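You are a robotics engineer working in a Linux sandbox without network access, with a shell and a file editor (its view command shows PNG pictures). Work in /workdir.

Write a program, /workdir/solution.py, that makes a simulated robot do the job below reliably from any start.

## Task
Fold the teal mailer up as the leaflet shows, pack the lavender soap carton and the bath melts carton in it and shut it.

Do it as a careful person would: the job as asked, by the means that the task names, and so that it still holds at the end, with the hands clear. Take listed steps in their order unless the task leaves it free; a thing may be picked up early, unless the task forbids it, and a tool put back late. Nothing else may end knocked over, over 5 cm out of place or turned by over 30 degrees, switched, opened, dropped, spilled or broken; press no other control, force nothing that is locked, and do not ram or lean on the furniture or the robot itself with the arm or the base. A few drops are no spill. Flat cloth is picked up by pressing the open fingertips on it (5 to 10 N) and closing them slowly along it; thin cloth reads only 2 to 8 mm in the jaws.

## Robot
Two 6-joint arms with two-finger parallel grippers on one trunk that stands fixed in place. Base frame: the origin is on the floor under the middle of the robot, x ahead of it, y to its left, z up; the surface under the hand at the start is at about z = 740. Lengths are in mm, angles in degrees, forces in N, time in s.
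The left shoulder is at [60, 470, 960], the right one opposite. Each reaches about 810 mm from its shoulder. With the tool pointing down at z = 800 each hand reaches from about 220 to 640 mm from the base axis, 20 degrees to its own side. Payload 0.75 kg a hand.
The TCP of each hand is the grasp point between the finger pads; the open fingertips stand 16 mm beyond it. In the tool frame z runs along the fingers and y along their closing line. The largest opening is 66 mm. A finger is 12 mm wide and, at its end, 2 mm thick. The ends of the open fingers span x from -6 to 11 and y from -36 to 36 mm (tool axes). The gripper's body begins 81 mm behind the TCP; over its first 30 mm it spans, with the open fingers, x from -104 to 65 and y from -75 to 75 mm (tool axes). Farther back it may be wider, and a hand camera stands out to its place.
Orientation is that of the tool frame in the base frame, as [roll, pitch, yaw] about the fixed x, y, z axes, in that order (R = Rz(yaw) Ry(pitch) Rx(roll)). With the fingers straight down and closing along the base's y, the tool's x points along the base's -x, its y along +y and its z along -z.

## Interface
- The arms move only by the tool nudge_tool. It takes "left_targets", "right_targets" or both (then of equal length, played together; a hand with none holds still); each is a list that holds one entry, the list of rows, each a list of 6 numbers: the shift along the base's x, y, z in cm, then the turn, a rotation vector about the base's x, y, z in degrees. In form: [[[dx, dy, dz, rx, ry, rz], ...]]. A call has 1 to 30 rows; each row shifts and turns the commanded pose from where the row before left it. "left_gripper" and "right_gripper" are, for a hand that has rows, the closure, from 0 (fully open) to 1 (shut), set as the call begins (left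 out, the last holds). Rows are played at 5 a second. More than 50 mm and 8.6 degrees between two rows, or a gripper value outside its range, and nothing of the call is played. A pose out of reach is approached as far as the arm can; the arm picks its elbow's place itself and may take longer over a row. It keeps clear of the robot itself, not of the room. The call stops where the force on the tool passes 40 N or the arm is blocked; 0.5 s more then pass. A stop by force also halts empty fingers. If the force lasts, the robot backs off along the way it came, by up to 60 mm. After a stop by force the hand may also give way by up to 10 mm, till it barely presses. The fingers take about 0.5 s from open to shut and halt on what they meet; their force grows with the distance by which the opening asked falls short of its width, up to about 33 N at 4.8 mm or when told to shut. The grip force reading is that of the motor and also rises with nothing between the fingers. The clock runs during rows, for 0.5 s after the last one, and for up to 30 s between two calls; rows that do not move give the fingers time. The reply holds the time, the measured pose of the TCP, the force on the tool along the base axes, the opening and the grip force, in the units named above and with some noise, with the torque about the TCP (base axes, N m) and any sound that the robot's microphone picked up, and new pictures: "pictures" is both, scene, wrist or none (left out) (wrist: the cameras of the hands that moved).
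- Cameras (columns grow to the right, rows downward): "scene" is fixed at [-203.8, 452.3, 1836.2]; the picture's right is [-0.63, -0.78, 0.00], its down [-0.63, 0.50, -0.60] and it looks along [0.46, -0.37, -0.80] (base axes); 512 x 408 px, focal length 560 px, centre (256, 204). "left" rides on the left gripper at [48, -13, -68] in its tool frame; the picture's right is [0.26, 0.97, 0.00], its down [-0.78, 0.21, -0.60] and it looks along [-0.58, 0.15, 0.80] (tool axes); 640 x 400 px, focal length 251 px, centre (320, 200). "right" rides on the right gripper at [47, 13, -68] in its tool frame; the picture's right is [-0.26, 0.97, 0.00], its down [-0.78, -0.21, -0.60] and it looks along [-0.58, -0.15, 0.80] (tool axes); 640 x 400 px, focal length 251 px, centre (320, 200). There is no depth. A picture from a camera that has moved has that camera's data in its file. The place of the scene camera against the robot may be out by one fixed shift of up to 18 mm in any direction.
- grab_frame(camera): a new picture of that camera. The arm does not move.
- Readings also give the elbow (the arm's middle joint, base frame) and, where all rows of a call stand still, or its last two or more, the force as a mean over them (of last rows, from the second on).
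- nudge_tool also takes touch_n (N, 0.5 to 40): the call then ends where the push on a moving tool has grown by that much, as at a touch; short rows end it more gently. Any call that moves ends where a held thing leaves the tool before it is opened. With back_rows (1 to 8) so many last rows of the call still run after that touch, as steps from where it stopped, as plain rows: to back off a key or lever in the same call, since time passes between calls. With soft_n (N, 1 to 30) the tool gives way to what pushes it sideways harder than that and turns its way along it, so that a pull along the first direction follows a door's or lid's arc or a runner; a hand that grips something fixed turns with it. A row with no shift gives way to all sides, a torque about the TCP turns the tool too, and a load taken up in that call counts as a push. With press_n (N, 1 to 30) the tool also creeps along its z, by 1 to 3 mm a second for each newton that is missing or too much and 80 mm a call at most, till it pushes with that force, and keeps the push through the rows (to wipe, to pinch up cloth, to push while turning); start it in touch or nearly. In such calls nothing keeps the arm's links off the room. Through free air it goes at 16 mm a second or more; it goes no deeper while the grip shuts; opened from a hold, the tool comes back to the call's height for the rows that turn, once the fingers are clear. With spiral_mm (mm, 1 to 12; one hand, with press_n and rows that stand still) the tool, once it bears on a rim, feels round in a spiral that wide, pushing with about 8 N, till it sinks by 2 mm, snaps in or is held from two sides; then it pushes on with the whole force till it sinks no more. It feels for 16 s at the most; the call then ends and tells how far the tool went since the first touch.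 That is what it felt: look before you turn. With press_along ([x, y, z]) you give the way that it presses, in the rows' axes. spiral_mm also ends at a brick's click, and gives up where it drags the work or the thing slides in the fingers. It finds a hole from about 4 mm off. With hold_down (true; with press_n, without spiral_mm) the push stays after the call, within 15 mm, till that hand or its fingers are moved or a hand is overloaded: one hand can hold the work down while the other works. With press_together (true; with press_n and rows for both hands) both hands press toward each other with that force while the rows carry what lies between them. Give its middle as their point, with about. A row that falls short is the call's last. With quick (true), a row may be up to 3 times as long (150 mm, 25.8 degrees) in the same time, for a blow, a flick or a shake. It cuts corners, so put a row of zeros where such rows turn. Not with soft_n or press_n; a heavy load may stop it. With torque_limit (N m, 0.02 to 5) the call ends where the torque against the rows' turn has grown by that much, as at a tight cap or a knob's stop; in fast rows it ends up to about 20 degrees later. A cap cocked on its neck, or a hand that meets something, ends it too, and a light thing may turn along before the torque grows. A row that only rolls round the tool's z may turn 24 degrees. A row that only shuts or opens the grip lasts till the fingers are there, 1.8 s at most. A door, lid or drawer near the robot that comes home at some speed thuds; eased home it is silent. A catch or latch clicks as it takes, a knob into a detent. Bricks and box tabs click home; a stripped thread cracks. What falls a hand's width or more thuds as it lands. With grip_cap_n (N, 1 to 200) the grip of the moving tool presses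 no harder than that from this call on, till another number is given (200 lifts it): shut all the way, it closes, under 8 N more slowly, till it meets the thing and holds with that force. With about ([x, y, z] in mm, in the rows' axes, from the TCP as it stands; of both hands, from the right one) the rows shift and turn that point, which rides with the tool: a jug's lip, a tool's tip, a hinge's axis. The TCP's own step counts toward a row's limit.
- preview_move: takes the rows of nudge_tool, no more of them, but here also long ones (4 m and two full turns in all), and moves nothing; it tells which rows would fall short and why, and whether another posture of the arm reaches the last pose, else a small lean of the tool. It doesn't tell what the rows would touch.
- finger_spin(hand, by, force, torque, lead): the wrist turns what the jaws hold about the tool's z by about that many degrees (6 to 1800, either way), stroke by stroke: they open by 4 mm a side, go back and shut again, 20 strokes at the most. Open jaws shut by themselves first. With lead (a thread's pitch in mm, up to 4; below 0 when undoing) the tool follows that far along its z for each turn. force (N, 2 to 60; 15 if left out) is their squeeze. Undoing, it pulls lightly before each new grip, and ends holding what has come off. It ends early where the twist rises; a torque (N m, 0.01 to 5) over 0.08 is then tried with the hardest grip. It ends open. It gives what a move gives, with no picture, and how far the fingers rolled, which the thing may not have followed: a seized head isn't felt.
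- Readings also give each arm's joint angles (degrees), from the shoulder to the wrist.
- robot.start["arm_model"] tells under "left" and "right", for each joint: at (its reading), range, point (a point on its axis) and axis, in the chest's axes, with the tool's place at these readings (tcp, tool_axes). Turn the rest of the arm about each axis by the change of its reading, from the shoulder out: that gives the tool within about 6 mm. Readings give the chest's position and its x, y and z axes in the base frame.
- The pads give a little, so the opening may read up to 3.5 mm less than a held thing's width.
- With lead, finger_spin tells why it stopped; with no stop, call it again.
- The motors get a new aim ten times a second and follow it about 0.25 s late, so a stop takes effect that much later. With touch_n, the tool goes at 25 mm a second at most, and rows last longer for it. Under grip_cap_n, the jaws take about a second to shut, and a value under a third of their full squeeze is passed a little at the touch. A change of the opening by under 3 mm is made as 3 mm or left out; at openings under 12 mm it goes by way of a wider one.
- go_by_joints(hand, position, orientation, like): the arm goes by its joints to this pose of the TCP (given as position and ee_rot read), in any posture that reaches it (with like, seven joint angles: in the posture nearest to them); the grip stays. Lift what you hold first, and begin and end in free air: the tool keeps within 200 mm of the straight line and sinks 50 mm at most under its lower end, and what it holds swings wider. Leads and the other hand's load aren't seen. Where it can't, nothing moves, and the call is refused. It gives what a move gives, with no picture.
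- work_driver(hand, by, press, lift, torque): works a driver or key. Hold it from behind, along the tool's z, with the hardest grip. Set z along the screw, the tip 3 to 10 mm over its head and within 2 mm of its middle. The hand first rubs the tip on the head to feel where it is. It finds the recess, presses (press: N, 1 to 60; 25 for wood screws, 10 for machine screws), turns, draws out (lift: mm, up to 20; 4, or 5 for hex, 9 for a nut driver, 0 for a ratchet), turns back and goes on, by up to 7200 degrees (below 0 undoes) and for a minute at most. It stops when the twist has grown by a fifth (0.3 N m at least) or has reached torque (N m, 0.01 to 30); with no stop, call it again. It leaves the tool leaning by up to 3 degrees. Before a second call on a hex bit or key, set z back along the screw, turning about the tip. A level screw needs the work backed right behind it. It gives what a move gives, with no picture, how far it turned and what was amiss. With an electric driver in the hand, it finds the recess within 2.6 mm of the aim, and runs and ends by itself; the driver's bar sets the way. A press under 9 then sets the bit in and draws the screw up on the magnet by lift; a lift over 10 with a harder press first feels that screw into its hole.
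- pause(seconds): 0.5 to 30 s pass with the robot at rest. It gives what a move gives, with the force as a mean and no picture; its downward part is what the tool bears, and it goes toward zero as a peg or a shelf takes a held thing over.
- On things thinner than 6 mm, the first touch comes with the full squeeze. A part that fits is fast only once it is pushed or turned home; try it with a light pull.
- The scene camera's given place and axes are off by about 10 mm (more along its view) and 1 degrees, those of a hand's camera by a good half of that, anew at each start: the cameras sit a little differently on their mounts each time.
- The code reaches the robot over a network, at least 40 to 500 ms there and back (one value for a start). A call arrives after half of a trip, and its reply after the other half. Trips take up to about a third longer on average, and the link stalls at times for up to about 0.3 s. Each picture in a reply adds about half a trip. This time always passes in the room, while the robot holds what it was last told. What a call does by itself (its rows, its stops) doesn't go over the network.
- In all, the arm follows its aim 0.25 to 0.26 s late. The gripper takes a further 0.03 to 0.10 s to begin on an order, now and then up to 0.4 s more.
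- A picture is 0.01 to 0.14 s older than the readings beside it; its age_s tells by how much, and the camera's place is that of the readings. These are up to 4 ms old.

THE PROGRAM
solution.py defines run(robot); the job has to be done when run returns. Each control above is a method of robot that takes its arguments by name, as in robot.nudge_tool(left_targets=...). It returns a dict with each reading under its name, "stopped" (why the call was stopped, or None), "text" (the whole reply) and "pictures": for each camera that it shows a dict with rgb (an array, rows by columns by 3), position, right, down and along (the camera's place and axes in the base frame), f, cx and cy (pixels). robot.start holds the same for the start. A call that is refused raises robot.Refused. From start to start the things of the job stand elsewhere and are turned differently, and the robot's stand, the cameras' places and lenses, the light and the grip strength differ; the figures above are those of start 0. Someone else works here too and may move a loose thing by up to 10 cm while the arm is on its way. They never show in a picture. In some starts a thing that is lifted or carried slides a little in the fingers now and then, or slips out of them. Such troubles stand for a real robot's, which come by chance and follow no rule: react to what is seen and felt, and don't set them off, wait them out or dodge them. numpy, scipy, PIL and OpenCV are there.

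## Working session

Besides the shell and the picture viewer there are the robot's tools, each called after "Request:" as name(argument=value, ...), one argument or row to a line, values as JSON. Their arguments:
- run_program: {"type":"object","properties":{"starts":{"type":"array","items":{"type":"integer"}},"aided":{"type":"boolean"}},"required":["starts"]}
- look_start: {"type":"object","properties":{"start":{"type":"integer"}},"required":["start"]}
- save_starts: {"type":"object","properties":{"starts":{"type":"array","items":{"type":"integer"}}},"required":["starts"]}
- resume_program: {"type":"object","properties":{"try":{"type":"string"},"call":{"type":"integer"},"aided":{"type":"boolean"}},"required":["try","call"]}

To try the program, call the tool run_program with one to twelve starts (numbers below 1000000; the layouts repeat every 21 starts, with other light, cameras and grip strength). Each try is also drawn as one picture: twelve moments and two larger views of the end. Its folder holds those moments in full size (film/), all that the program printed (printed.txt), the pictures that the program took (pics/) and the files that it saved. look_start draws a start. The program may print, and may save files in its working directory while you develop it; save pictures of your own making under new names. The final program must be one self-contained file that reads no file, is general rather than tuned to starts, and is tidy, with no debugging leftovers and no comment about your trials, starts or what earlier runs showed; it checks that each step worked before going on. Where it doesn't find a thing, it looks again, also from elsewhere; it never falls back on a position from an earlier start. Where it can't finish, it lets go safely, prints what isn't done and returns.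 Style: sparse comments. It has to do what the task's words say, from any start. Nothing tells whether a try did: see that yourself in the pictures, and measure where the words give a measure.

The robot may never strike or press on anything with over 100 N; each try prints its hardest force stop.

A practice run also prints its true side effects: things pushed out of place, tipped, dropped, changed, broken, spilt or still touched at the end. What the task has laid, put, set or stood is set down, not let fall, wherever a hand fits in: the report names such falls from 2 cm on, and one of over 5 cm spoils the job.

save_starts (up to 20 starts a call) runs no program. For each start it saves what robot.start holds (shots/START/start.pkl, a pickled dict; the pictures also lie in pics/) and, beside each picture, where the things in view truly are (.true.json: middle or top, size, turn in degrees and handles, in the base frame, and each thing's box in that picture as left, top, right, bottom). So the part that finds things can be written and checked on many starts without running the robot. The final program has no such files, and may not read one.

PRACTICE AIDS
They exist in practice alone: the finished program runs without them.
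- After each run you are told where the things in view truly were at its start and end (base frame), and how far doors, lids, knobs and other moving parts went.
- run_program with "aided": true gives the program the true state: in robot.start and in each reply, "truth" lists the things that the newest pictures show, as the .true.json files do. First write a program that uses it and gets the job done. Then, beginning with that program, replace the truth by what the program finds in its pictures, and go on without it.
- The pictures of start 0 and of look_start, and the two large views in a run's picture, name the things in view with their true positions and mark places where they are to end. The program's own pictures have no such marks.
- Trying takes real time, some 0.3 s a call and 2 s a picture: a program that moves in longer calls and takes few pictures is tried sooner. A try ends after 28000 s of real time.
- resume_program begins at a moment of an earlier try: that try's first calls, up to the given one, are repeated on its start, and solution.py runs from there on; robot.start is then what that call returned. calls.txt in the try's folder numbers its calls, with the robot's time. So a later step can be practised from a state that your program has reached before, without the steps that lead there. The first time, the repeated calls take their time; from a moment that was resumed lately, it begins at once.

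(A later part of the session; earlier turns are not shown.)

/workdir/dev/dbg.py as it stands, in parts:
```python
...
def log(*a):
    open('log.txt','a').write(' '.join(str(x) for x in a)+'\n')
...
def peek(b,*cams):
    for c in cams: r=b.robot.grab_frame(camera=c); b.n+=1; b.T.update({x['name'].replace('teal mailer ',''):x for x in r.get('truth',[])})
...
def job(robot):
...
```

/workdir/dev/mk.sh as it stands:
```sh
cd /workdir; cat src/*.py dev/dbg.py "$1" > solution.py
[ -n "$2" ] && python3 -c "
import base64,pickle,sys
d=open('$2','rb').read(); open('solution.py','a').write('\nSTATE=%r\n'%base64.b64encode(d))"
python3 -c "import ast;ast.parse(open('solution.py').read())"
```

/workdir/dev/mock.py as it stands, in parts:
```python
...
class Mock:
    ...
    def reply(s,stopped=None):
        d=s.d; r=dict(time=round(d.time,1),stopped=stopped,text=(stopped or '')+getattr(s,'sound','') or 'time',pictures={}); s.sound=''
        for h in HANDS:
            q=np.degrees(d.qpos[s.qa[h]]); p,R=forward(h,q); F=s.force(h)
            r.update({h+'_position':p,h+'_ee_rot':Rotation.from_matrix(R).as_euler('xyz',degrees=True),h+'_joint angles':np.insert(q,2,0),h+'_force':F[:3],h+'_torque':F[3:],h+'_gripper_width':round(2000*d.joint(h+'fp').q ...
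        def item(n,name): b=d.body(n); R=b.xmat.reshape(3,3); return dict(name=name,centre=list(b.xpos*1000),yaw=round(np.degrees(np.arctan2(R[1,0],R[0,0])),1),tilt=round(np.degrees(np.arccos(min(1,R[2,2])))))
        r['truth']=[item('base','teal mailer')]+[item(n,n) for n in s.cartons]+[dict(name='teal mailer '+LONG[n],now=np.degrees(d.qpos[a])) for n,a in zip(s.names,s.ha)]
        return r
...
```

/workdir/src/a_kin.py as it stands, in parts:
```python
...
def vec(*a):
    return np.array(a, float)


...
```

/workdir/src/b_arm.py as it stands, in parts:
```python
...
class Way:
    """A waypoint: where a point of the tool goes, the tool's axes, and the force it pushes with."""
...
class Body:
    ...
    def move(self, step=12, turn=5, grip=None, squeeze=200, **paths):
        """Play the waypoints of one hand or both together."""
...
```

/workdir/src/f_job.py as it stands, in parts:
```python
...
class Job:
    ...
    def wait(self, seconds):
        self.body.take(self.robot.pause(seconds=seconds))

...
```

View /workdir/runs/072_start15/film.png

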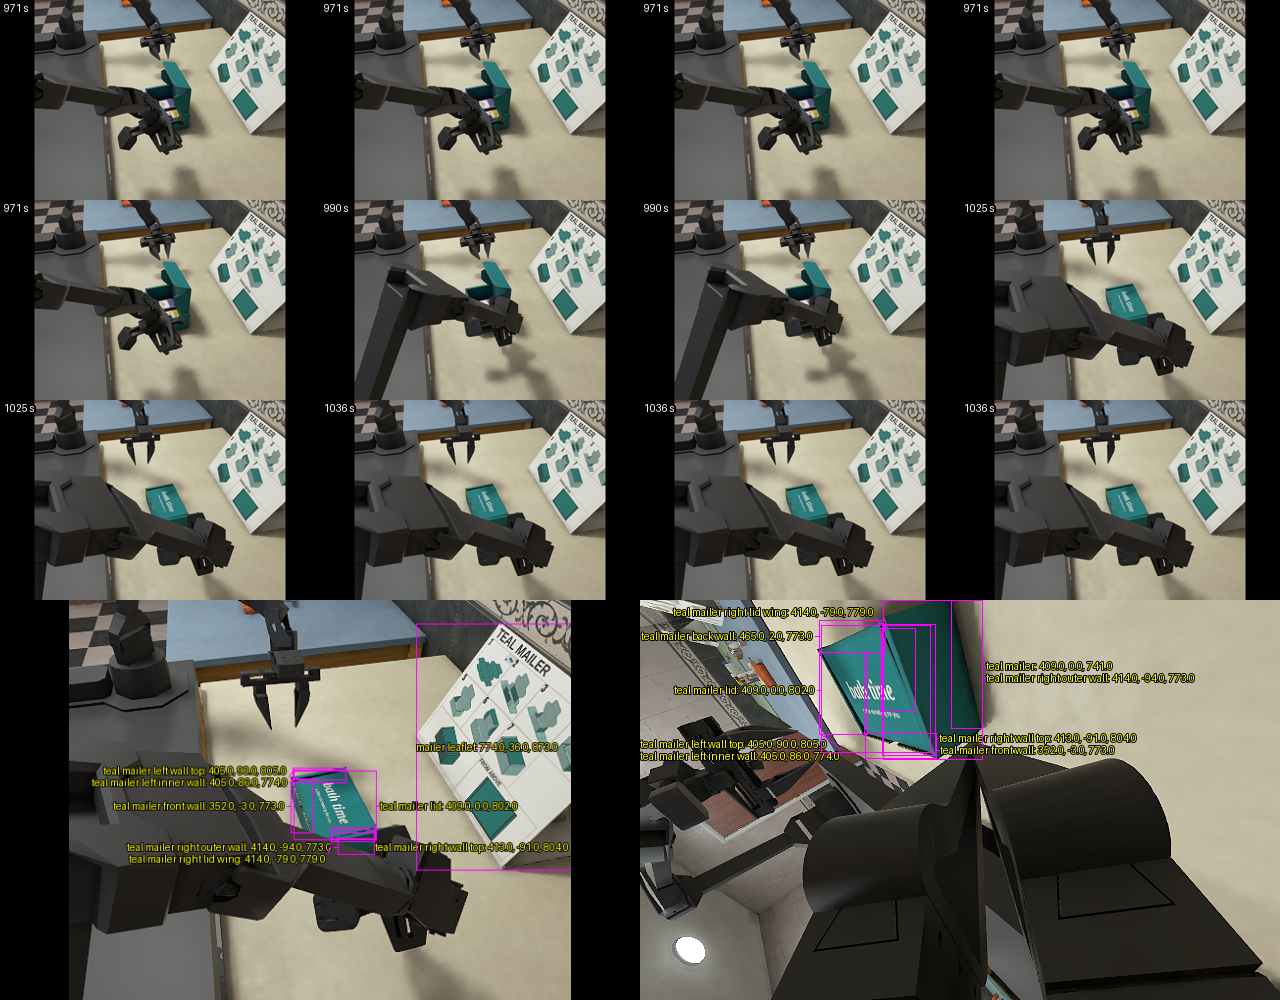

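```bash
cd /workdir; cp -r src src_chain_ok; cat > dev/e41.py <<'E'
import time
def main(robot):
    t=time.time(); log('t0',t)
    j,b=job(robot)
    for k in range(3):
        for s in (1,-1):
            b.move(left=Way(vec(330,330+60*s,900)),right=Way(vec(330,-330-60*s,900)),step=6)
    log('moved',time.time()-t,b.reply['time']); t=time.time()
    wait(b,20); log('paused',time.time()-t); t=time.time()
    peek(b,'left','right','scene'); log('3 pics',time.time()-t); t=time.time()
    x=np.random.rand(600,600)
    for k in range(30): x=np.linalg.inv(x)
    log('cpu',time.time()-t, time.time())
E
sh dev/mk.sh dev/e41.py; cat dev/flatfit.py
```

```text
import sys,pickle,cv2; sys.path.insert(0,'/workdir/dev')
from kin import *
from scipy.ndimage import map_coordinates
np.set_printoptions(precision=1,suppress=True,linewidth=200)
HALF=np.array([(0,-109),(7.5,-112),(11,-119),(91,-119),(91,-117.5),(118,-115.2),(142,-101.8),(142,-62.5),(139,-59.5),(91,-59.5),(91,-57.3),(157,-57.3),(157,-53.2),(225,-50),(225,50),(157,53.2),(157,57.3),(91,57.3),(91,59.5),(139,59.5),(142,62.5),(142,101.8),(118,115.2),(91,117.5),(91,120),(82,120),(82,122.5),(91,124.2),(100,128),(108,133.5),(116,141),(128,156),(136,170),(136,203),(82,223),(82,229.5),(77,229.5),(76.5,265),(75,273),(71,279),(65,283.3),(57,285),(0,285)],float)
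def outline(H=None):
    H=HALF if H is None else H
    return np.vstack([H,(H*[-1,1])[-2:0:-1]])
def samples(poly,step=4,skip=()):
    P=[];N=[];I=[]
    for i,(a,b) in enumerate(zip(poly,np.roll(poly,-1,0))):
        L=np.linalg.norm(b-a); n=int(L/step)
        if L<7: continue
        for k in range(n):
            t=(k+.5)/n; P.append(a+(b-a)*t); N.append(np.array([b[1]-a[1],a[0]-b[0]])/L); I.append((i,t))
    return np.array(P),np.array(N),np.array(I)
def teal(rgb):
    f=cv2.GaussianBlur(rgb.astype('f4'),(0,0),0.7); return (np.minimum(f[...,1],f[...,2]+8)-f[...,0])/(f[...,1]+15),f
def proj(c,T,P):
    d=(P-T[0])@T[1]; return d[:,:2]/d[:,2:]*c['f']+[c['cx']-.5,c['cy']-.5],d[:,2]
def camT(c): return np.array(c['position'],float),Rot.from_matrix(np.array([c['right'],c['down'],c['along']]).T).as_matrix()
def fit(c,T,cen,yaw,H=None,ranges=(40,25,16,10,6,4,3,3),prior=1):
    P2,N2,I=samples(outline(H)); R=Rot.from_euler('z',yaw,degrees=True).as_matrix()
    gap=(abs(abs(P2[:,1])-57.5)<3)&(abs(P2[:,0])<146)
    P2,N2,I=P2[~gap],N2[~gap],I[~gap]
    P=np.c_[P2,P2[:,0]*0]@R.T+[cen[0],cen[1],742.8]; N=np.c_[N2,N2[:,0]*0]@R.T
    t,f=teal(c['rgb']); lum=f.sum(2)/3; hi=np.percentile(t[t>.15],60); T0=T
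    for rg in ranges:
        Q=P.copy(); Q[np.sum((T[0]-P)*N,1)>0,2]-=2.8
        x,z=proj(c,T,Q); tg=proj(c,T,Q+np.cross([0,0,1],N))[0]-x; tg/=np.linalg.norm(tg,axis=1)[:,None]; n=np.c_[tg[:,1],-tg[:,0]]
        n*=np.sign(np.sum(n*(proj(c,T,Q+N)[0]-x),1))[:,None]
        s=np.arange(-rg-4,rg+4.01,.5); X=x[:,None]+n[:,None]*s[None,:,None]
        pr=map_coordinates(t,[X[...,1],X[...,0]],order=1,cval=np.nan); lu=map_coordinates(lum,[X[...,1],X[...,0]],order=1,cval=np.nan); rd=map_coordinates(f[...,0],[X[...,1],X[...,0]],order=1,cval=np.nan)
        k=np.arange(8,len(s)-8)
        ok=(pr[:,k-8]>hi*.5)&(pr[:,k+6]<hi*.3)&(lu[:,k+8]>lu[:,k-8]*1.0)
        g=np.nan_to_num(rd[:,k+1]-rd[:,k-1])*ok/(1+(s[k]/rg)**2); j=g.argmax(1); good=(g.max(1)>5)&(z>10)
        a=np.arange(len(j)); jj=np.clip(j,1,len(k)-2); den=g[a,jj-1]-2*g[a,jj]+g[a,jj+1]; off=s[k][j]+np.clip(np.where(den<0,.25*(g[a,jj-1]-g[a,jj+1])/np.minimum(den,-1e-6),0),-.3,.3)
        tgt=x+n*off[:,None]
        for it in range(4):
            def res(d): return np.sum((proj(c,(T[0]+d[:3],Rot.from_rotvec(d[3:]/200).as_matrix()@T[1]),Q[good])[0]-tgt[good])*n[good],1)
            r=res(np.zeros(6)); J=np.array([(res(np.eye(6)[i]*.01)-r)/.01 for i in range(6)]).T
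            w=1/(1+(r/max(.7,rg/5))**2); d0=np.r_[T[0]-T0[0],200*Rot.from_matrix(T[1]@T0[1].T).as_rotvec()]; lam=prior*(rg/15)**2*.3
            Hh=J.T@(J*w[:,None]); d=-np.linalg.solve(Hh+lam*np.eye(6),J.T@(w*r)+lam*d0); T=(T[0]+d[:3],Rot.from_rotvec(d[3:]/200).as_matrix()@T[1])
    mm=np.sum((proj(c,T,Q+N)[0]-proj(c,T,Q)[0])*n,1)
    return T,dict(r=r,good=good,I=I[good],mm=mm[good],x=x,H=Hh,w=w,J=J)
def rect(c,T,cen,yaw,sc=2.5):
    u,v=np.meshgrid(np.arange(-260,260,1/sc),np.arange(310,-150,-1/sc))
    a=np.radians(yaw); P=np.stack([cen[0]+u*np.cos(a)-v*np.sin(a),cen[1]+u*np.sin(a)+v*np.cos(a),u*0+742.8],-1)
    x,z=proj(c,T,P.reshape(-1,3)); x=x.reshape(*u.shape,2).astype('f4'); x[z.reshape(u.shape)<0]=-9
    return cv2.remap(c['rgb'],x[...,0],x[...,1],cv2.INTER_CUBIC),z.reshape(u.shape)
if __name__=='__main__':
    out=[]
    for st,cen,yaw in((3,(303,68),-90),(15,(348,19),-96.4)):
        for h,r,cmd,ok in pickle.load(open(f'runs/006_start{st}/data.pkl','rb')):
            c=r['pictures'][h]; T0=camT(c); T,inf=fit(c,T0,cen,yaw)
            out.append((st,h,r,T,inf,cen,yaw))
            if 0: print(st,h,q6(r,h),T[0]-T0[0],np.degrees(Rot.from_matrix(T[1]@T0[1].T).as_rotvec()),inf['good'].sum(),round(np.median(abs(inf['r'])),2))
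    pickle.dump(out,open('tmp/fits.pkl','wb'))
```

Request:
run_program(
  starts=[0,1,2,3,4,5],
  aided=true,
)

```text
start 0: the program ran to its end; ended at 55 s after 13 calls; force stops 0; side effects: none; picture: runs/073_start0/film.png
truly, at the start (base frame, mm): teal mailer middle [256.0, 21.0, 741.0], turned -76.0 degrees; lavender soap carton middle [407.0, 252.0, 749.0], turned 133.0 degrees; teal mailer inside top [260.0, 22.0, 743.0], turned -76.0 degrees; bath melts carton middle [447.0, -205.0, 749.0], turned -151.0 degrees; teal mailer left lid wing middle [399.0, 166.0, 741.0], turned to 0.0 degrees (shut 90.0, open 0.0); teal mailer left back ear middle [311.0, 154.0, 741.0], turned to 0.0 degrees (shut 90.0, open 0.0); teal mailer lid middle [425.0, 64.0, 741.0], turned to -0.0 degrees (shut 90.0, open 0.0); teal mailer left wall top middle [216.0, 176.0, 741.0], turned to 0.0 degrees (shut 90.0, open 0.0); teal mailer left outer wall middle [225.0, 142.0, 741.0], turned to -0.0 degrees (shut 90.0, open 0.0); teal mailer back wall middle [341.0, 43.0, 741.0], turned to -0.0 degrees (shut 90.0, open 0.0); teal mailer left inner wall middle [208.0, 209.0, 741.0], turned to 0.0 degrees (shut 90.0, open 0.0); teal mailer right wall top middle [295.0, -134.0, 741.0], turned to 0.0 degrees (shut 90.0, open 0.0); teal mailer right inner wall middle [303.0, -167.0, 741.0], turned to 0.0 degrees (shut 90.0, open 0.0); teal mailer tuck flap middle [505.0, 84.0, 741.0], turned to -0.0 degrees (shut 90.0, open 0.0); teal mailer right outer wall middle [286.0, -100.0, 741.0], turned to -0.0 degrees (shut 90.0, open 0.0); teal mailer right back ear middle [368.0, -69.0, 741.0], turned to 0.0 degrees (shut 90.0, open 0.0)
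truly, at the end (base frame, mm): teal mailer middle [256.0, 21.0, 741.0], turned -76.0 degrees; lavender soap carton middle [407.0, 252.0, 749.0], turned 133.0 degrees; teal mailer inside top [260.0, 22.0, 743.0], turned -76.0 degrees; bath melts carton middle [447.0, -205.0, 749.0], turned -151.0 degrees; teal mailer right inner wall middle [303.0, -167.0, 741.0], turned to 0.0 degrees (shut 90.0, open 0.0); teal mailer left back ear middle [311.0, 154.0, 741.0], turned to 0.0 degrees (shut 90.0, open 0.0); teal mailer left lid wing middle [399.0, 166.0, 741.0], turned to 0.0 degrees (shut 90.0, open 0.0); teal mailer left inner wall middle [208.0, 209.0, 741.0], turned to 0.0 degrees (shut 90.0, open 0.0); teal mailer right wall top middle [295.0, -134.0, 741.0], turned to 0.0 degrees (shut 90.0, open 0.0); teal mailer left wall top middle [216.0, 176.0, 741.0], turned to 0.0 degrees (shut 90.0, open 0.0); teal mailer left outer wall middle [225.0, 142.0, 741.0], turned to -0.0 degrees (shut 90.0, open 0.0); teal mailer right outer wall middle [286.0, -100.0, 741.0], turned to -0.0 degrees (shut 90.0, open 0.0); teal mailer right back ear middle [368.0, -69.0, 741.0], turned to 0.0 degrees (shut 90.0, open 0.0); teal mailer right front ear middle [200.0, -112.0, 741.0], turned to -0.0 degrees (shut 90.0, open 0.0); teal mailer lid middle [425.0, 64.0, 741.0], turned to -0.0 degrees (shut 90.0, open 0.0); teal mailer back wall middle [341.0, 43.0, 741.0], turned to -0.0 degrees (shut 90.0, open 0.0)
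truly, parts that move: teal mailer left lid wing turns from 90 (shut) to 0 (open) degrees: 0 at the start, 0 to 0 on the way, 0 at the end; teal mailer left back ear turns from 90 (shut) to 0 (open) degrees: 0 at the start, 0 to 0 on the way, 0 at the end; teal mailer lid turns from 90 (shut) to 0 (open) degrees: -0 at the start, -0 to -0 on the way, -0 at the end; teal mailer left wall top turns from 90 (shut) to 0 (open) degrees: 0 at the start, 0 to 0 on the way, 0 at the end; teal mailer left outer wall turns from 90 (shut) to 0 (open) degrees: -0 at the start, -0 to -0 on the way, -0 at the end; teal mailer back wall turns from 90 (shut) to 0 (open) degrees: -0 at the start, -0 to -0 on the way, -0 at the end; teal mailer left inner wall turns from 90 (shut) to 0 (open) degrees: 0 at the start, 0 to 0 on the way, 0 at the end; teal mailer right wall top turns from 90 (shut) to 0 (open) degrees: 0 at the start, 0 to 0 on the way, 0 at the end

start 1: the program ran to its end; ended at 54 s after 13 calls; force stops 0; side effects: none; picture: runs/073_start1/film.png
truly, at the start (base frame, mm): teal mailer middle [375.0, 124.0, 741.0], turned -87.0 degrees; lavender soap carton middle [542.0, 460.0, 749.0], turned 20.0 degrees; teal mailer inside top [379.0, 124.0, 743.0], turned -87.0 degrees; bath melts carton middle [445.0, -170.0, 749.0], turned 129.0 degrees; teal mailer left wall top middle [366.0, 284.0, 741.0], turned to 0.0 degrees (shut 90.0, open 0.0); teal mailer left inner wall middle [364.0, 318.0, 741.0], turned to 0.0 degrees (shut 90.0, open 0.0); teal mailer left outer wall middle [368.0, 249.0, 741.0], turned to -0.0 degrees (shut 90.0, open 0.0); teal mailer left back ear middle [455.0, 244.0, 741.0], turned to 0.0 degrees (shut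 90.0, open 0.0); teal mailer left front ear middle [282.0, 234.0, 741.0], turned to -0.0 degrees (shut 90.0, open 0.0); teal mailer right front ear middle [295.0, 4.0, 741.0], turned to -0.0 degrees (shut 90.0, open 0.0); teal mailer right wall top middle [384.0, -35.0, 741.0], turned to 0.0 degrees (shut 90.0, open 0.0); teal mailer right outer wall middle [382.0, -1.0, 741.0], turned to -0.0 degrees (shut 90.0, open 0.0); teal mailer right inner wall middle [386.0, -70.0, 741.0], turned to 0.0 degrees (shut 90.0, open 0.0); teal mailer left lid wing middle [544.0, 239.0, 741.0], turned to 0.0 degrees (shut 90.0, open 0.0); teal mailer back wall middle [463.0, 129.0, 741.0], turned to -0.0 degrees (shut 90.0, open 0.0); teal mailer front wall middle [287.0, 119.0, 741.0], turned to 0.0 degrees (shut 90.0, open 0.0)
truly, at the end (base frame, mm): teal mailer middle [375.0, 124.0, 741.0], turned -87.0 degrees; lavender soap carton middle [542.0, 460.0, 749.0], turned 20.0 degrees; teal mailer inside top [379.0, 124.0, 743.0], turned -87.0 degrees; bath melts carton middle [445.0, -170.0, 749.0], turned 129.0 degrees; teal mailer left wall top middle [366.0, 284.0, 741.0], turned to 0.0 degrees (shut 90.0, open 0.0); teal mailer left outer wall middle [368.0, 249.0, 741.0], turned to -0.0 degrees (shut 90.0, open 0.0); teal mailer left inner wall middle [364.0, 318.0, 741.0], turned to 0.0 degrees (shut 90.0, open 0.0); teal mailer left front ear middle [282.0, 234.0, 741.0], turned to -0.0 degrees (shut 90.0, open 0.0); teal mailer left back ear middle [455.0, 244.0, 741.0], turned to 0.0 degrees (shut 90.0, open 0.0); teal mailer front wall middle [287.0, 119.0, 741.0], turned to 0.0 degrees (shut 90.0, open 0.0); teal mailer back wall middle [463.0, 129.0, 741.0],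 turned to -0.0 degrees (shut 90.0, open 0.0); teal mailer right inner wall middle [386.0, -70.0, 741.0], turned to 0.0 degrees (shut 90.0, open 0.0); teal mailer left lid wing middle [544.0, 239.0, 741.0], turned to 0.0 degrees (shut 90.0, open 0.0); teal mailer right wall top middle [384.0, -35.0, 741.0], turned to 0.0 degrees (shut 90.0, open 0.0); teal mailer lid middle [549.0, 134.0, 741.0], turned to -0.0 degrees (shut 90.0, open 0.0); teal mailer right front ear middle [295.0, 4.0, 741.0], turned to -0.0 degrees (shut 90.0, open 0.0)
truly, parts that move: teal mailer left wall top turns from 90 (shut) to 0 (open) degrees: 0 at the start, 0 to 0 on the way, 0 at the end; teal mailer left inner wall turns from 90 (shut) to 0 (open) degrees: 0 at the start, 0 to 0 on the way, 0 at the end; teal mailer left outer wall turns from 90 (shut) to 0 (open) degrees: -0 at the start, -0 to -0 on the way, -0 at the end; teal mailer left back ear turns from 90 (shut) to 0 (open) degrees: 0 at the start, 0 to 0 on the way, 0 at the end; teal mailer left front ear turns from 90 (shut) to 0 (open) degrees: -0 at the start, -0 to -0 on the way, -0 at the end; teal mailer right front ear turns from 90 (shut) to 0 (open) degrees: -0 at the start, -0 to -0 on the way, -0 at the end; teal mailer right wall top turns from 90 (shut) to 0 (open) degrees: 0 at the start, 0 to 0 on the way, 0 at the end; teal mailer right outer wall turns from 90 (shut) to 0 (open) degrees: -0 at the start, -0 to -0 on the way, -0 at the end

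start 2: the program ran to its end; ended at 55 s after 13 calls; force stops 0; side effects: none; picture: runs/073_start2/film.png
truly, at the start (base frame, mm): teal mailer middle [350.0, -44.0, 741.0], turned 26.0 degrees; lavender soap carton middle [589.0, 337.0, 749.0], turned -71.0 degrees; teal mailer inside top [348.0, -40.0, 743.0], turned 26.0 degrees; bath melts carton middle [415.0, -281.0, 749.0], turned 41.0 degrees; teal mailer front wall middle [389.0, -122.0, 741.0], turned to 0.0 degrees (shut 90.0, open 0.0); teal mailer right lid wing middle [367.0, 160.0, 741.0], turned to 0.0 degrees (shut 90.0, open 0.0); teal mailer left front ear middle [285.0, -172.0, 741.0], turned to -0.0 degrees (shut 90.0, open 0.0); teal mailer right back ear middle [415.0, 85.0, 741.0], turned to 0.0 degrees (shut 90.0, open 0.0); teal mailer lid middle [273.0, 113.0, 741.0], turned to -0.0 degrees (shut 90.0, open 0.0); teal mailer back wall middle [311.0, 35.0, 741.0], turned to -0.0 degrees (shut 90.0, open 0.0); teal mailer right front ear middle [491.0, -71.0, 741.0], turned to -0.0 degrees (shut 90.0, open 0.0); teal mailer left outer wall middle [238.0, -99.0, 741.0], turned to -0.0 degrees (shut 90.0, open 0.0); teal mailer right outer wall middle [462.0, 12.0, 741.0], turned to -0.0 degrees (shut 90.0, open 0.0); teal mailer tuck flap middle [236.0, 187.0, 741.0], turned to -0.0 degrees (shut 90.0, open 0.0); teal mailer right wall top middle [493.0, 27.0, 741.0], turned to 0.0 degrees (shut 90.0, open 0.0); teal mailer right inner wall middle [524.0, 42.0, 741.0], turned to 0.0 degrees (shut 90.0, open 0.0)
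truly, at the end (base frame, mm): teal mailer middle [350.0, -44.0, 741.0], turned 26.0 degrees; lavender soap carton middle [589.0, 337.0, 749.0], turned -71.0 degrees; teal mailer inside top [348.0, -40.0, 743.0], turned 26.0 degrees; bath melts carton middle [415.0, -281.0, 749.0], turned 41.0 degrees; teal mailer left front ear middle [285.0, -172.0, 741.0], turned to -0.0 degrees (shut 90.0, open 0.0); teal mailer right lid wing middle [367.0, 160.0, 741.0], turned to 0.0 degrees (shut 90.0, open 0.0); teal mailer tuck flap middle [236.0, 187.0, 741.0], turned to -0.0 degrees (shut 90.0, open 0.0); teal mailer front wall middle [389.0, -122.0, 741.0], turned to 0.0 degrees (shut 90.0, open 0.0); teal mailer lid middle [273.0, 113.0, 741.0], turned to -0.0 degrees (shut 90.0, open 0.0); teal mailer left outer wall middle [238.0, -99.0, 741.0], turned to -0.0 degrees (shut 90.0, open 0.0); teal mailer left wall top middle [206.0, -114.0, 741.0], turned to -0.0 degrees (shut 90.0, open 0.0); teal mailer right back ear middle [415.0, 85.0, 741.0], turned to 0.0 degrees (shut 90.0, open 0.0); teal mailer left inner wall middle [176.0, -129.0, 741.0], turned to -0.0 degrees (shut 90.0, open 0.0); teal mailer back wall middle [311.0, 35.0, 741.0], turned to -0.0 degrees (shut 90.0, open 0.0); teal mailer right front ear middle [491.0, -71.0, 741.0], turned to -0.0 degrees (shut 90.0, open 0.0); teal mailer left lid wing middle [178.0, 67.0, 741.0], turned to 0.0 degrees (shut 90.0, open 0.0)
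truly, parts that move: teal mailer front wall turns from 90 (shut) to 0 (open) degrees: 0 at the start, 0 to 0 on the way, 0 at the end; teal mailer right lid wing turns from 90 (shut) to 0 (open) degrees: 0 at the start, 0 to 0 on the way, 0 at the end; teal mailer left front ear turns from 90 (shut) to 0 (open) degrees: -0 at the start, -0 to -0 on the way, -0 at the end; teal mailer right back ear turns from 90 (shut) to 0 (open) degrees: 0 at the start, 0 to 0 on the way, 0 at the end; teal mailer lid turns from 90 (shut) to 0 (open) degrees: -0 at the start, -0 to -0 on the way, -0 at the end; teal mailer back wall turns from 90 (shut) to 0 (open) degrees: -0 at the start, -0 to -0 on the way, -0 at the end; teal mailer right front ear turns from 90 (shut) to 0 (open) degrees: -0 at the start, -0 to -0 on the way, -0 at the end; teal mailer left outer wall turns from 90 (shut) to 0 (open) degrees: -0 at the start, -0 to -0 on the way, -0 at the end

start 3: the program ran to its end; ended at 54 s after 13 calls; force stops 0; side effects: none; picture: runs/073_start3/film.png
truly, at the start (base frame, mm): teal mailer middle [303.0, 68.0, 741.0], turned -90.0 degrees; lavender soap carton middle [456.0, 439.0, 749.0], turned -54.0 degrees; teal mailer inside top [307.0, 68.0, 743.0], turned -90.0 degrees; bath melts carton middle [558.0, -111.0, 749.0], turned 90.0 degrees; teal mailer right back ear middle [390.0, -47.0, 741.0], turned to 0.0 degrees (shut 90.0, open 0.0); teal mailer right outer wall middle [303.0, -57.0, 741.0], turned to -0.0 degrees (shut 90.0, open 0.0); teal mailer right wall top middle [303.0, -92.0, 741.0], turned to 0.0 degrees (shut 90.0, open 0.0); teal mailer right inner wall middle [303.0, -126.0, 741.0], turned to 0.0 degrees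 (shut 90.0, open 0.0); teal mailer right lid wing middle [478.0, -37.0, 741.0], turned to 0.0 degrees (shut 90.0, open 0.0); teal mailer back wall middle [391.0, 68.0, 741.0], turned to -0.0 degrees (shut 90.0, open 0.0); teal mailer right front ear middle [216.0, -47.0, 741.0], turned to -0.0 degrees (shut 90.0, open 0.0); teal mailer lid middle [477.0, 68.0, 741.0], turned to -0.0 degrees (shut 90.0, open 0.0); teal mailer front wall middle [215.0, 68.0, 741.0], turned to 0.0 degrees (shut 90.0, open 0.0); teal mailer left inner wall middle [303.0, 262.0, 741.0], turned to 0.0 degrees (shut 90.0, open 0.0); teal mailer left wall top middle [303.0, 228.0, 741.0], turned to 0.0 degrees (shut 90.0, open 0.0); teal mailer left back ear middle [389.0, 183.0, 741.0], turned to 0.0 degrees (shut 90.0, open 0.0)
truly, at the end (base frame, mm): teal mailer middle [303.0, 68.0, 741.0], turned -90.0 degrees; lavender soap carton middle [456.0, 439.0, 749.0], turned -54.0 degrees; teal mailer inside top [307.0, 68.0, 743.0], turned -90.0 degrees; bath melts carton middle [558.0, -111.0, 749.0], turned 90.0 degrees; teal mailer left inner wall middle [303.0, 262.0, 741.0], turned to 0.0 degrees (shut 90.0, open 0.0); teal mailer left wall top middle [303.0, 228.0, 741.0], turned to 0.0 degrees (shut 90.0, open 0.0); teal mailer left outer wall middle [303.0, 193.0, 741.0], turned to -0.0 degrees (shut 90.0, open 0.0); teal mailer left back ear middle [389.0, 183.0, 741.0], turned to 0.0 degrees (shut 90.0, open 0.0); teal mailer left front ear middle [216.0, 183.0, 741.0], turned to -0.0 degrees (shut 90.0, open 0.0); teal mailer right inner wall middle [303.0, -126.0, 741.0], turned to 0.0 degrees (shut 90.0, open 0.0); teal mailer left lid wing middle [478.0, 173.0, 741.0],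 turned to 0.0 degrees (shut 90.0, open 0.0); teal mailer right wall top middle [303.0, -92.0, 741.0], turned to 0.0 degrees (shut 90.0, open 0.0); teal mailer back wall middle [391.0, 68.0, 741.0], turned to -0.0 degrees (shut 90.0, open 0.0); teal mailer right outer wall middle [303.0, -57.0, 741.0], turned to -0.0 degrees (shut 90.0, open 0.0); teal mailer front wall middle [215.0, 68.0, 741.0], turned to 0.0 degrees (shut 90.0, open 0.0); teal mailer right back ear middle [390.0, -47.0, 741.0], turned to 0.0 degrees (shut 90.0, open 0.0)
truly, parts that move: teal mailer right back ear turns from 90 (shut) to 0 (open) degrees: 0 at the start, 0 to 0 on the way, 0 at the end; teal mailer right outer wall turns from 90 (shut) to 0 (open) degrees: -0 at the start, -0 to -0 on the way, -0 at the end; teal mailer right wall top turns from 90 (shut) to 0 (open) degrees: 0 at the start, 0 to 0 on the way, 0 at the end; teal mailer right inner wall turns from 90 (shut) to 0 (open) degrees: 0 at the start, 0 to 0 on the way, 0 at the end; teal mailer right lid wing turns from 90 (shut) to 0 (open) degrees: 0 at the start, 0 to 0 on the way, 0 at the end; teal mailer back wall turns from 90 (shut) to 0 (open) degrees: -0 at the start, -0 to -0 on the way, -0 at the end; teal mailer right front ear turns from 90 (shut) to 0 (open) degrees: -0 at the start, -0 to -0 on the way, -0 at the end; teal mailer lid turns from 90 (shut) to 0 (open) degrees: -0 at the start, -0 to -0 on the way, -0 at the end

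start 4: the program ran to its end; ended at 54 s after 13 calls; force stops 0; side effects: none; picture: runs/073_start4/film.png
truly, at the start (base frame, mm): teal mailer middle [394.0, -86.0, 741.0], turned 53.0 degrees; lavender soap carton middle [581.0, 403.0, 749.0], turned -7.0 degrees; teal mailer inside top [391.0, -84.0, 743.0], turned 53.0 degrees; bath melts carton middle [595.0, -174.0, 749.0], turned -72.0 degrees; teal mailer right lid wing middle [317.0, 102.0, 741.0], turned to 0.0 degrees (shut 90.0, open 0.0); teal mailer right back ear middle [393.0, 57.0, 741.0], turned to 0.0 degrees (shut 90.0, open 0.0); teal mailer right inner wall middle [510.0, 69.0, 741.0], turned to 0.0 degrees (shut 90.0, open 0.0); teal mailer right wall top middle [489.0, 42.0, 741.0], turned to 0.0 degrees (shut 90.0, open 0.0); teal mailer left outer wall middle [319.0, -187.0, 741.0], turned to -0.0 degrees (shut 90.0, open 0.0); teal mailer left wall top middle [299.0, -215.0, 741.0], turned to 0.0 degrees (shut 90.0, open 0.0); teal mailer right outer wall middle [469.0, 14.0, 741.0], turned to -0.0 degrees (shut 90.0, open 0.0); teal mailer left back ear middle [256.0, -127.0, 741.0], turned to 0.0 degrees (shut 90.0, open 0.0); teal mailer left inner wall middle [278.0, -242.0, 741.0], turned to 0.0 degrees (shut 90.0, open 0.0); teal mailer left front ear middle [395.0, -230.0, 741.0], turned to -0.0 degrees (shut 90.0, open 0.0); teal mailer lid middle [254.0, 18.0, 741.0], turned to -0.0 degrees (shut 90.0, open 0.0); teal mailer back wall middle [323.0, -34.0, 741.0], turned to -0.0 degrees (shut 90.0, open 0.0)
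truly, at the end (base frame, mm): teal mailer middle [394.0, -86.0, 741.0], turned 53.0 degrees; lavender soap carton middle [581.0, 403.0, 749.0], turned -7.0 degrees; teal mailer inside top [391.0, -84.0, 743.0], turned 53.0 degrees; bath melts carton middle [595.0, -174.0, 749.0], turned -72.0 degrees; teal mailer left inner wall middle [278.0, -242.0, 741.0], turned to 0.0 degrees (shut 90.0, open 0.0); teal mailer left wall top middle [299.0, -215.0, 741.0], turned to 0.0 degrees (shut 90.0, open 0.0); teal mailer left front ear middle [395.0, -230.0, 741.0], turned to -0.0 degrees (shut 90.0, open 0.0); teal mailer left outer wall middle [319.0, -187.0, 741.0], turned to -0.0 degrees (shut 90.0, open 0.0); teal mailer left back ear middle [256.0, -127.0, 741.0], turned to 0.0 degrees (shut 90.0, open 0.0); teal mailer right lid wing middle [317.0, 102.0, 741.0], turned to 0.0 degrees (shut 90.0, open 0.0); teal mailer front wall middle [464.0, -139.0, 741.0], turned to 0.0 degrees (shut 90.0, open 0.0); teal mailer right back ear middle [393.0, 57.0, 741.0], turned to 0.0 degrees (shut 90.0, open 0.0); teal mailer back wall middle [323.0, -34.0, 741.0], turned to -0.0 degrees (shut 90.0, open 0.0); teal mailer tuck flap middle [188.0, 67.0, 741.0], turned to -0.0 degrees (shut 90.0, open 0.0); teal mailer left lid wing middle [191.0, -67.0, 741.0], turned to 0.0 degrees (shut 90.0, open 0.0); teal mailer lid middle [254.0, 18.0, 741.0], turned to -0.0 degrees (shut 90.0, open 0.0)
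truly, parts that move: teal mailer right lid wing turns from 90 (shut) to 0 (open) degrees: 0 at the start, 0 to 0 on the way, 0 at the end; teal mailer right back ear turns from 90 (shut) to 0 (open) degrees: 0 at the start, 0 to 0 on the way, 0 at the end; teal mailer right inner wall turns from 90 (shut) to 0 (open) degrees: 0 at the start, 0 to 0 on the way, 0 at the end; teal mailer right wall top turns from 90 (shut) to 0 (open) degrees: 0 at the start, 0 to 0 on the way, 0 at the end; teal mailer left outer wall turns from 90 (shut) to 0 (open) degrees: -0 at the start, -0 to -0 on the way, -0 at the end; teal mailer left wall top turns from 90 (shut) to 0 (open) degrees: 0 at the start, 0 to 0 on the way, 0 at the end; teal mailer right outer wall turns from 90 (shut) to 0 (open) degrees: -0 at the start, -0 to -0 on the way, -0 at the end; teal mailer left back ear turns from 90 (shut) to 0 (open) degrees: 0 at the start, 0 to 0 on the way, 0 at the end

start 5: the program ran to its end; ended at 52 s after 13 calls; force stops 0; side effects: none; picture: runs/073_start5/film.png
truly, at the start (base frame, mm): teal mailer middle [316.0, -83.0, 741.0], turned -93.0 degrees; lavender soap carton middle [471.0, 272.0, 749.0], turned 158.0 degrees; teal mailer inside top [320.0, -84.0, 743.0], turned -93.0 degrees; bath melts carton middle [479.0, -293.0, 749.0], turned 49.0 degrees; teal mailer left inner wall middle [327.0, 110.0, 741.0], turned to 0.0 degrees (shut 90.0, open 0.0); teal mailer left wall top middle [325.0, 76.0, 741.0], turned to 0.0 degrees (shut 90.0, open 0.0); teal mailer left outer wall middle [323.0, 41.0, 741.0], turned to -0.0 degrees (shut 90.0, open 0.0); teal mailer left front ear middle [236.0, 36.0, 741.0], turned to -0.0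 degrees (shut 90.0, open 0.0); teal mailer left back ear middle [409.0, 27.0, 741.0], turned to 0.0 degrees (shut 90.0, open 0.0); teal mailer right wall top middle [307.0, -243.0, 741.0], turned to 0.0 degrees (shut 90.0, open 0.0); teal mailer right inner wall middle [305.0, -277.0, 741.0], turned to 0.0 degrees (shut 90.0, open 0.0); teal mailer right outer wall middle [309.0, -208.0, 741.0], turned to -0.0 degrees (shut 90.0, open 0.0); teal mailer left lid wing middle [496.0, 12.0, 741.0], turned to 0.0 degrees (shut 90.0, open 0.0); teal mailer right back ear middle [396.0, -203.0, 741.0], turned to 0.0 degrees (shut 90.0, open 0.0); teal mailer front wall middle [228.0, -78.0, 741.0], turned to 0.0 degrees (shut 90.0, open 0.0); teal mailer back wall middle [404.0, -88.0, 741.0], turned to -0.0 degrees (shut 90.0, open 0.0)
truly, at the end (base frame, mm): teal mailer middle [316.0, -83.0, 741.0], turned -93.0 degrees; lavender soap carton middle [471.0, 272.0, 749.0], turned 158.0 degrees; bath melts carton middle [479.0, -293.0, 749.0], turned 49.0 degrees; teal mailer right inner wall middle [305.0, -277.0, 741.0], turned to 0.0 degrees (shut 90.0, open 0.0); teal mailer right wall top middle [307.0, -243.0, 741.0], turned to 0.0 degrees (shut 90.0, open 0.0); teal mailer right outer wall middle [309.0, -208.0, 741.0], turned to -0.0 degrees (shut 90.0, open 0.0); teal mailer right back ear middle [396.0, -203.0, 741.0], turned to 0.0 degrees (shut 90.0, open 0.0); teal mailer right front ear middle [223.0, -193.0, 741.0], turned to -0.0 degrees (shut 90.0, open 0.0); teal mailer left inner wall middle [327.0, 110.0, 741.0], turned to 0.0 degrees (shut 90.0, open 0.0); teal mailer right lid wing middle [485.0, -198.0, 741.0], turned to 0.0 degrees (shut 90.0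, open 0.0); teal mailer left wall top middle [325.0, 76.0, 741.0], turned to 0.0 degrees (shut 90.0, open 0.0); teal mailer back wall middle [404.0, -88.0, 741.0], turned to -0.0 degrees (shut 90.0, open 0.0); teal mailer front wall middle [228.0, -78.0, 741.0], turned to 0.0 degrees (shut 90.0, open 0.0); teal mailer left outer wall middle [323.0, 41.0, 741.0], turned to -0.0 degrees (shut 90.0, open 0.0); teal mailer lid middle [490.0, -93.0, 741.0], turned to -0.0 degrees (shut 90.0, open 0.0); teal mailer left front ear middle [236.0, 36.0, 741.0], turned to -0.0 degrees (shut 90.0, open 0.0)
truly, parts that move: teal mailer left inner wall turns from 90 (shut) to 0 (open) degrees: 0 at the start, 0 to 0 on the way, 0 at the end; teal mailer left wall top turns from 90 (shut) to 0 (open) degrees: 0 at the start, 0 to 0 on the way, 0 at the end; teal mailer left outer wall turns from 90 (shut) to 0 (open) degrees: -0 at the start, -0 to -0 on the way, -0 at the end; teal mailer left front ear turns from 90 (shut) to 0 (open) degrees: -0 at the start, -0 to -0 on the way, -0 at the end; teal mailer left back ear turns from 90 (shut) to 0 (open) degrees: 0 at the start, 0 to 0 on the way, 0 at the end; teal mailer right wall top turns from 90 (shut) to 0 (open) degrees: 0 at the start, 0 to 0 on the way, 0 at the end; teal mailer right inner wall turns from 90 (shut) to 0 (open) degrees: 0 at the start, 0 to 0 on the way, 0 at the end; teal mailer right outer wall turns from 90 (shut) to 0 (open) degrees: -0 at the start, -0 to -0 on the way, -0 at the end
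```

```bash
cd /workdir; for d in $(ls -d runs/* | tail -6); do echo $d $(grep -v taken $d/log.txt); done
```

```text
runs/073_start0 t0 1798656476.7000806 moved 16.88611102104187 32.8 paused 9.208465576171875 3 pics 2.1201789379119873 cpu 1.2496070861816406 1798656506.1648881
runs/073_start1 t0 1798656487.953161 moved 17.059233903884888 32.4 paused 9.046133041381836 3 pics 1.672346591949463 cpu 0.7865827083587646 1798656516.5179248
runs/073_start2 t0 1798656476.71903 moved 16.774055242538452 32.3 paused 9.142706155776978 3 pics 2.1611154079437256 cpu 1.2578332424163818 1798656506.055177
runs/073_start3 t0 1798656477.4664304 moved 17.248905181884766 32.2 paused 9.553123474121094 3 pics 1.994856595993042 cpu 0.876471757888794 1798656507.1402366
runs/073_start4 t0 1798656477.3402839 moved 16.791905879974365 31.8 paused 9.303469181060791 3 pics 1.8343374729156494 cpu 1.2072396278381348 1798656506.477737
runs/073_start5 t0 1798656487.6773508 moved 17.1616952419281 30.6 paused 9.163372278213501 3 pics 2.4602599143981934 cpu 0.942758321762085 1798656517.4058554
```

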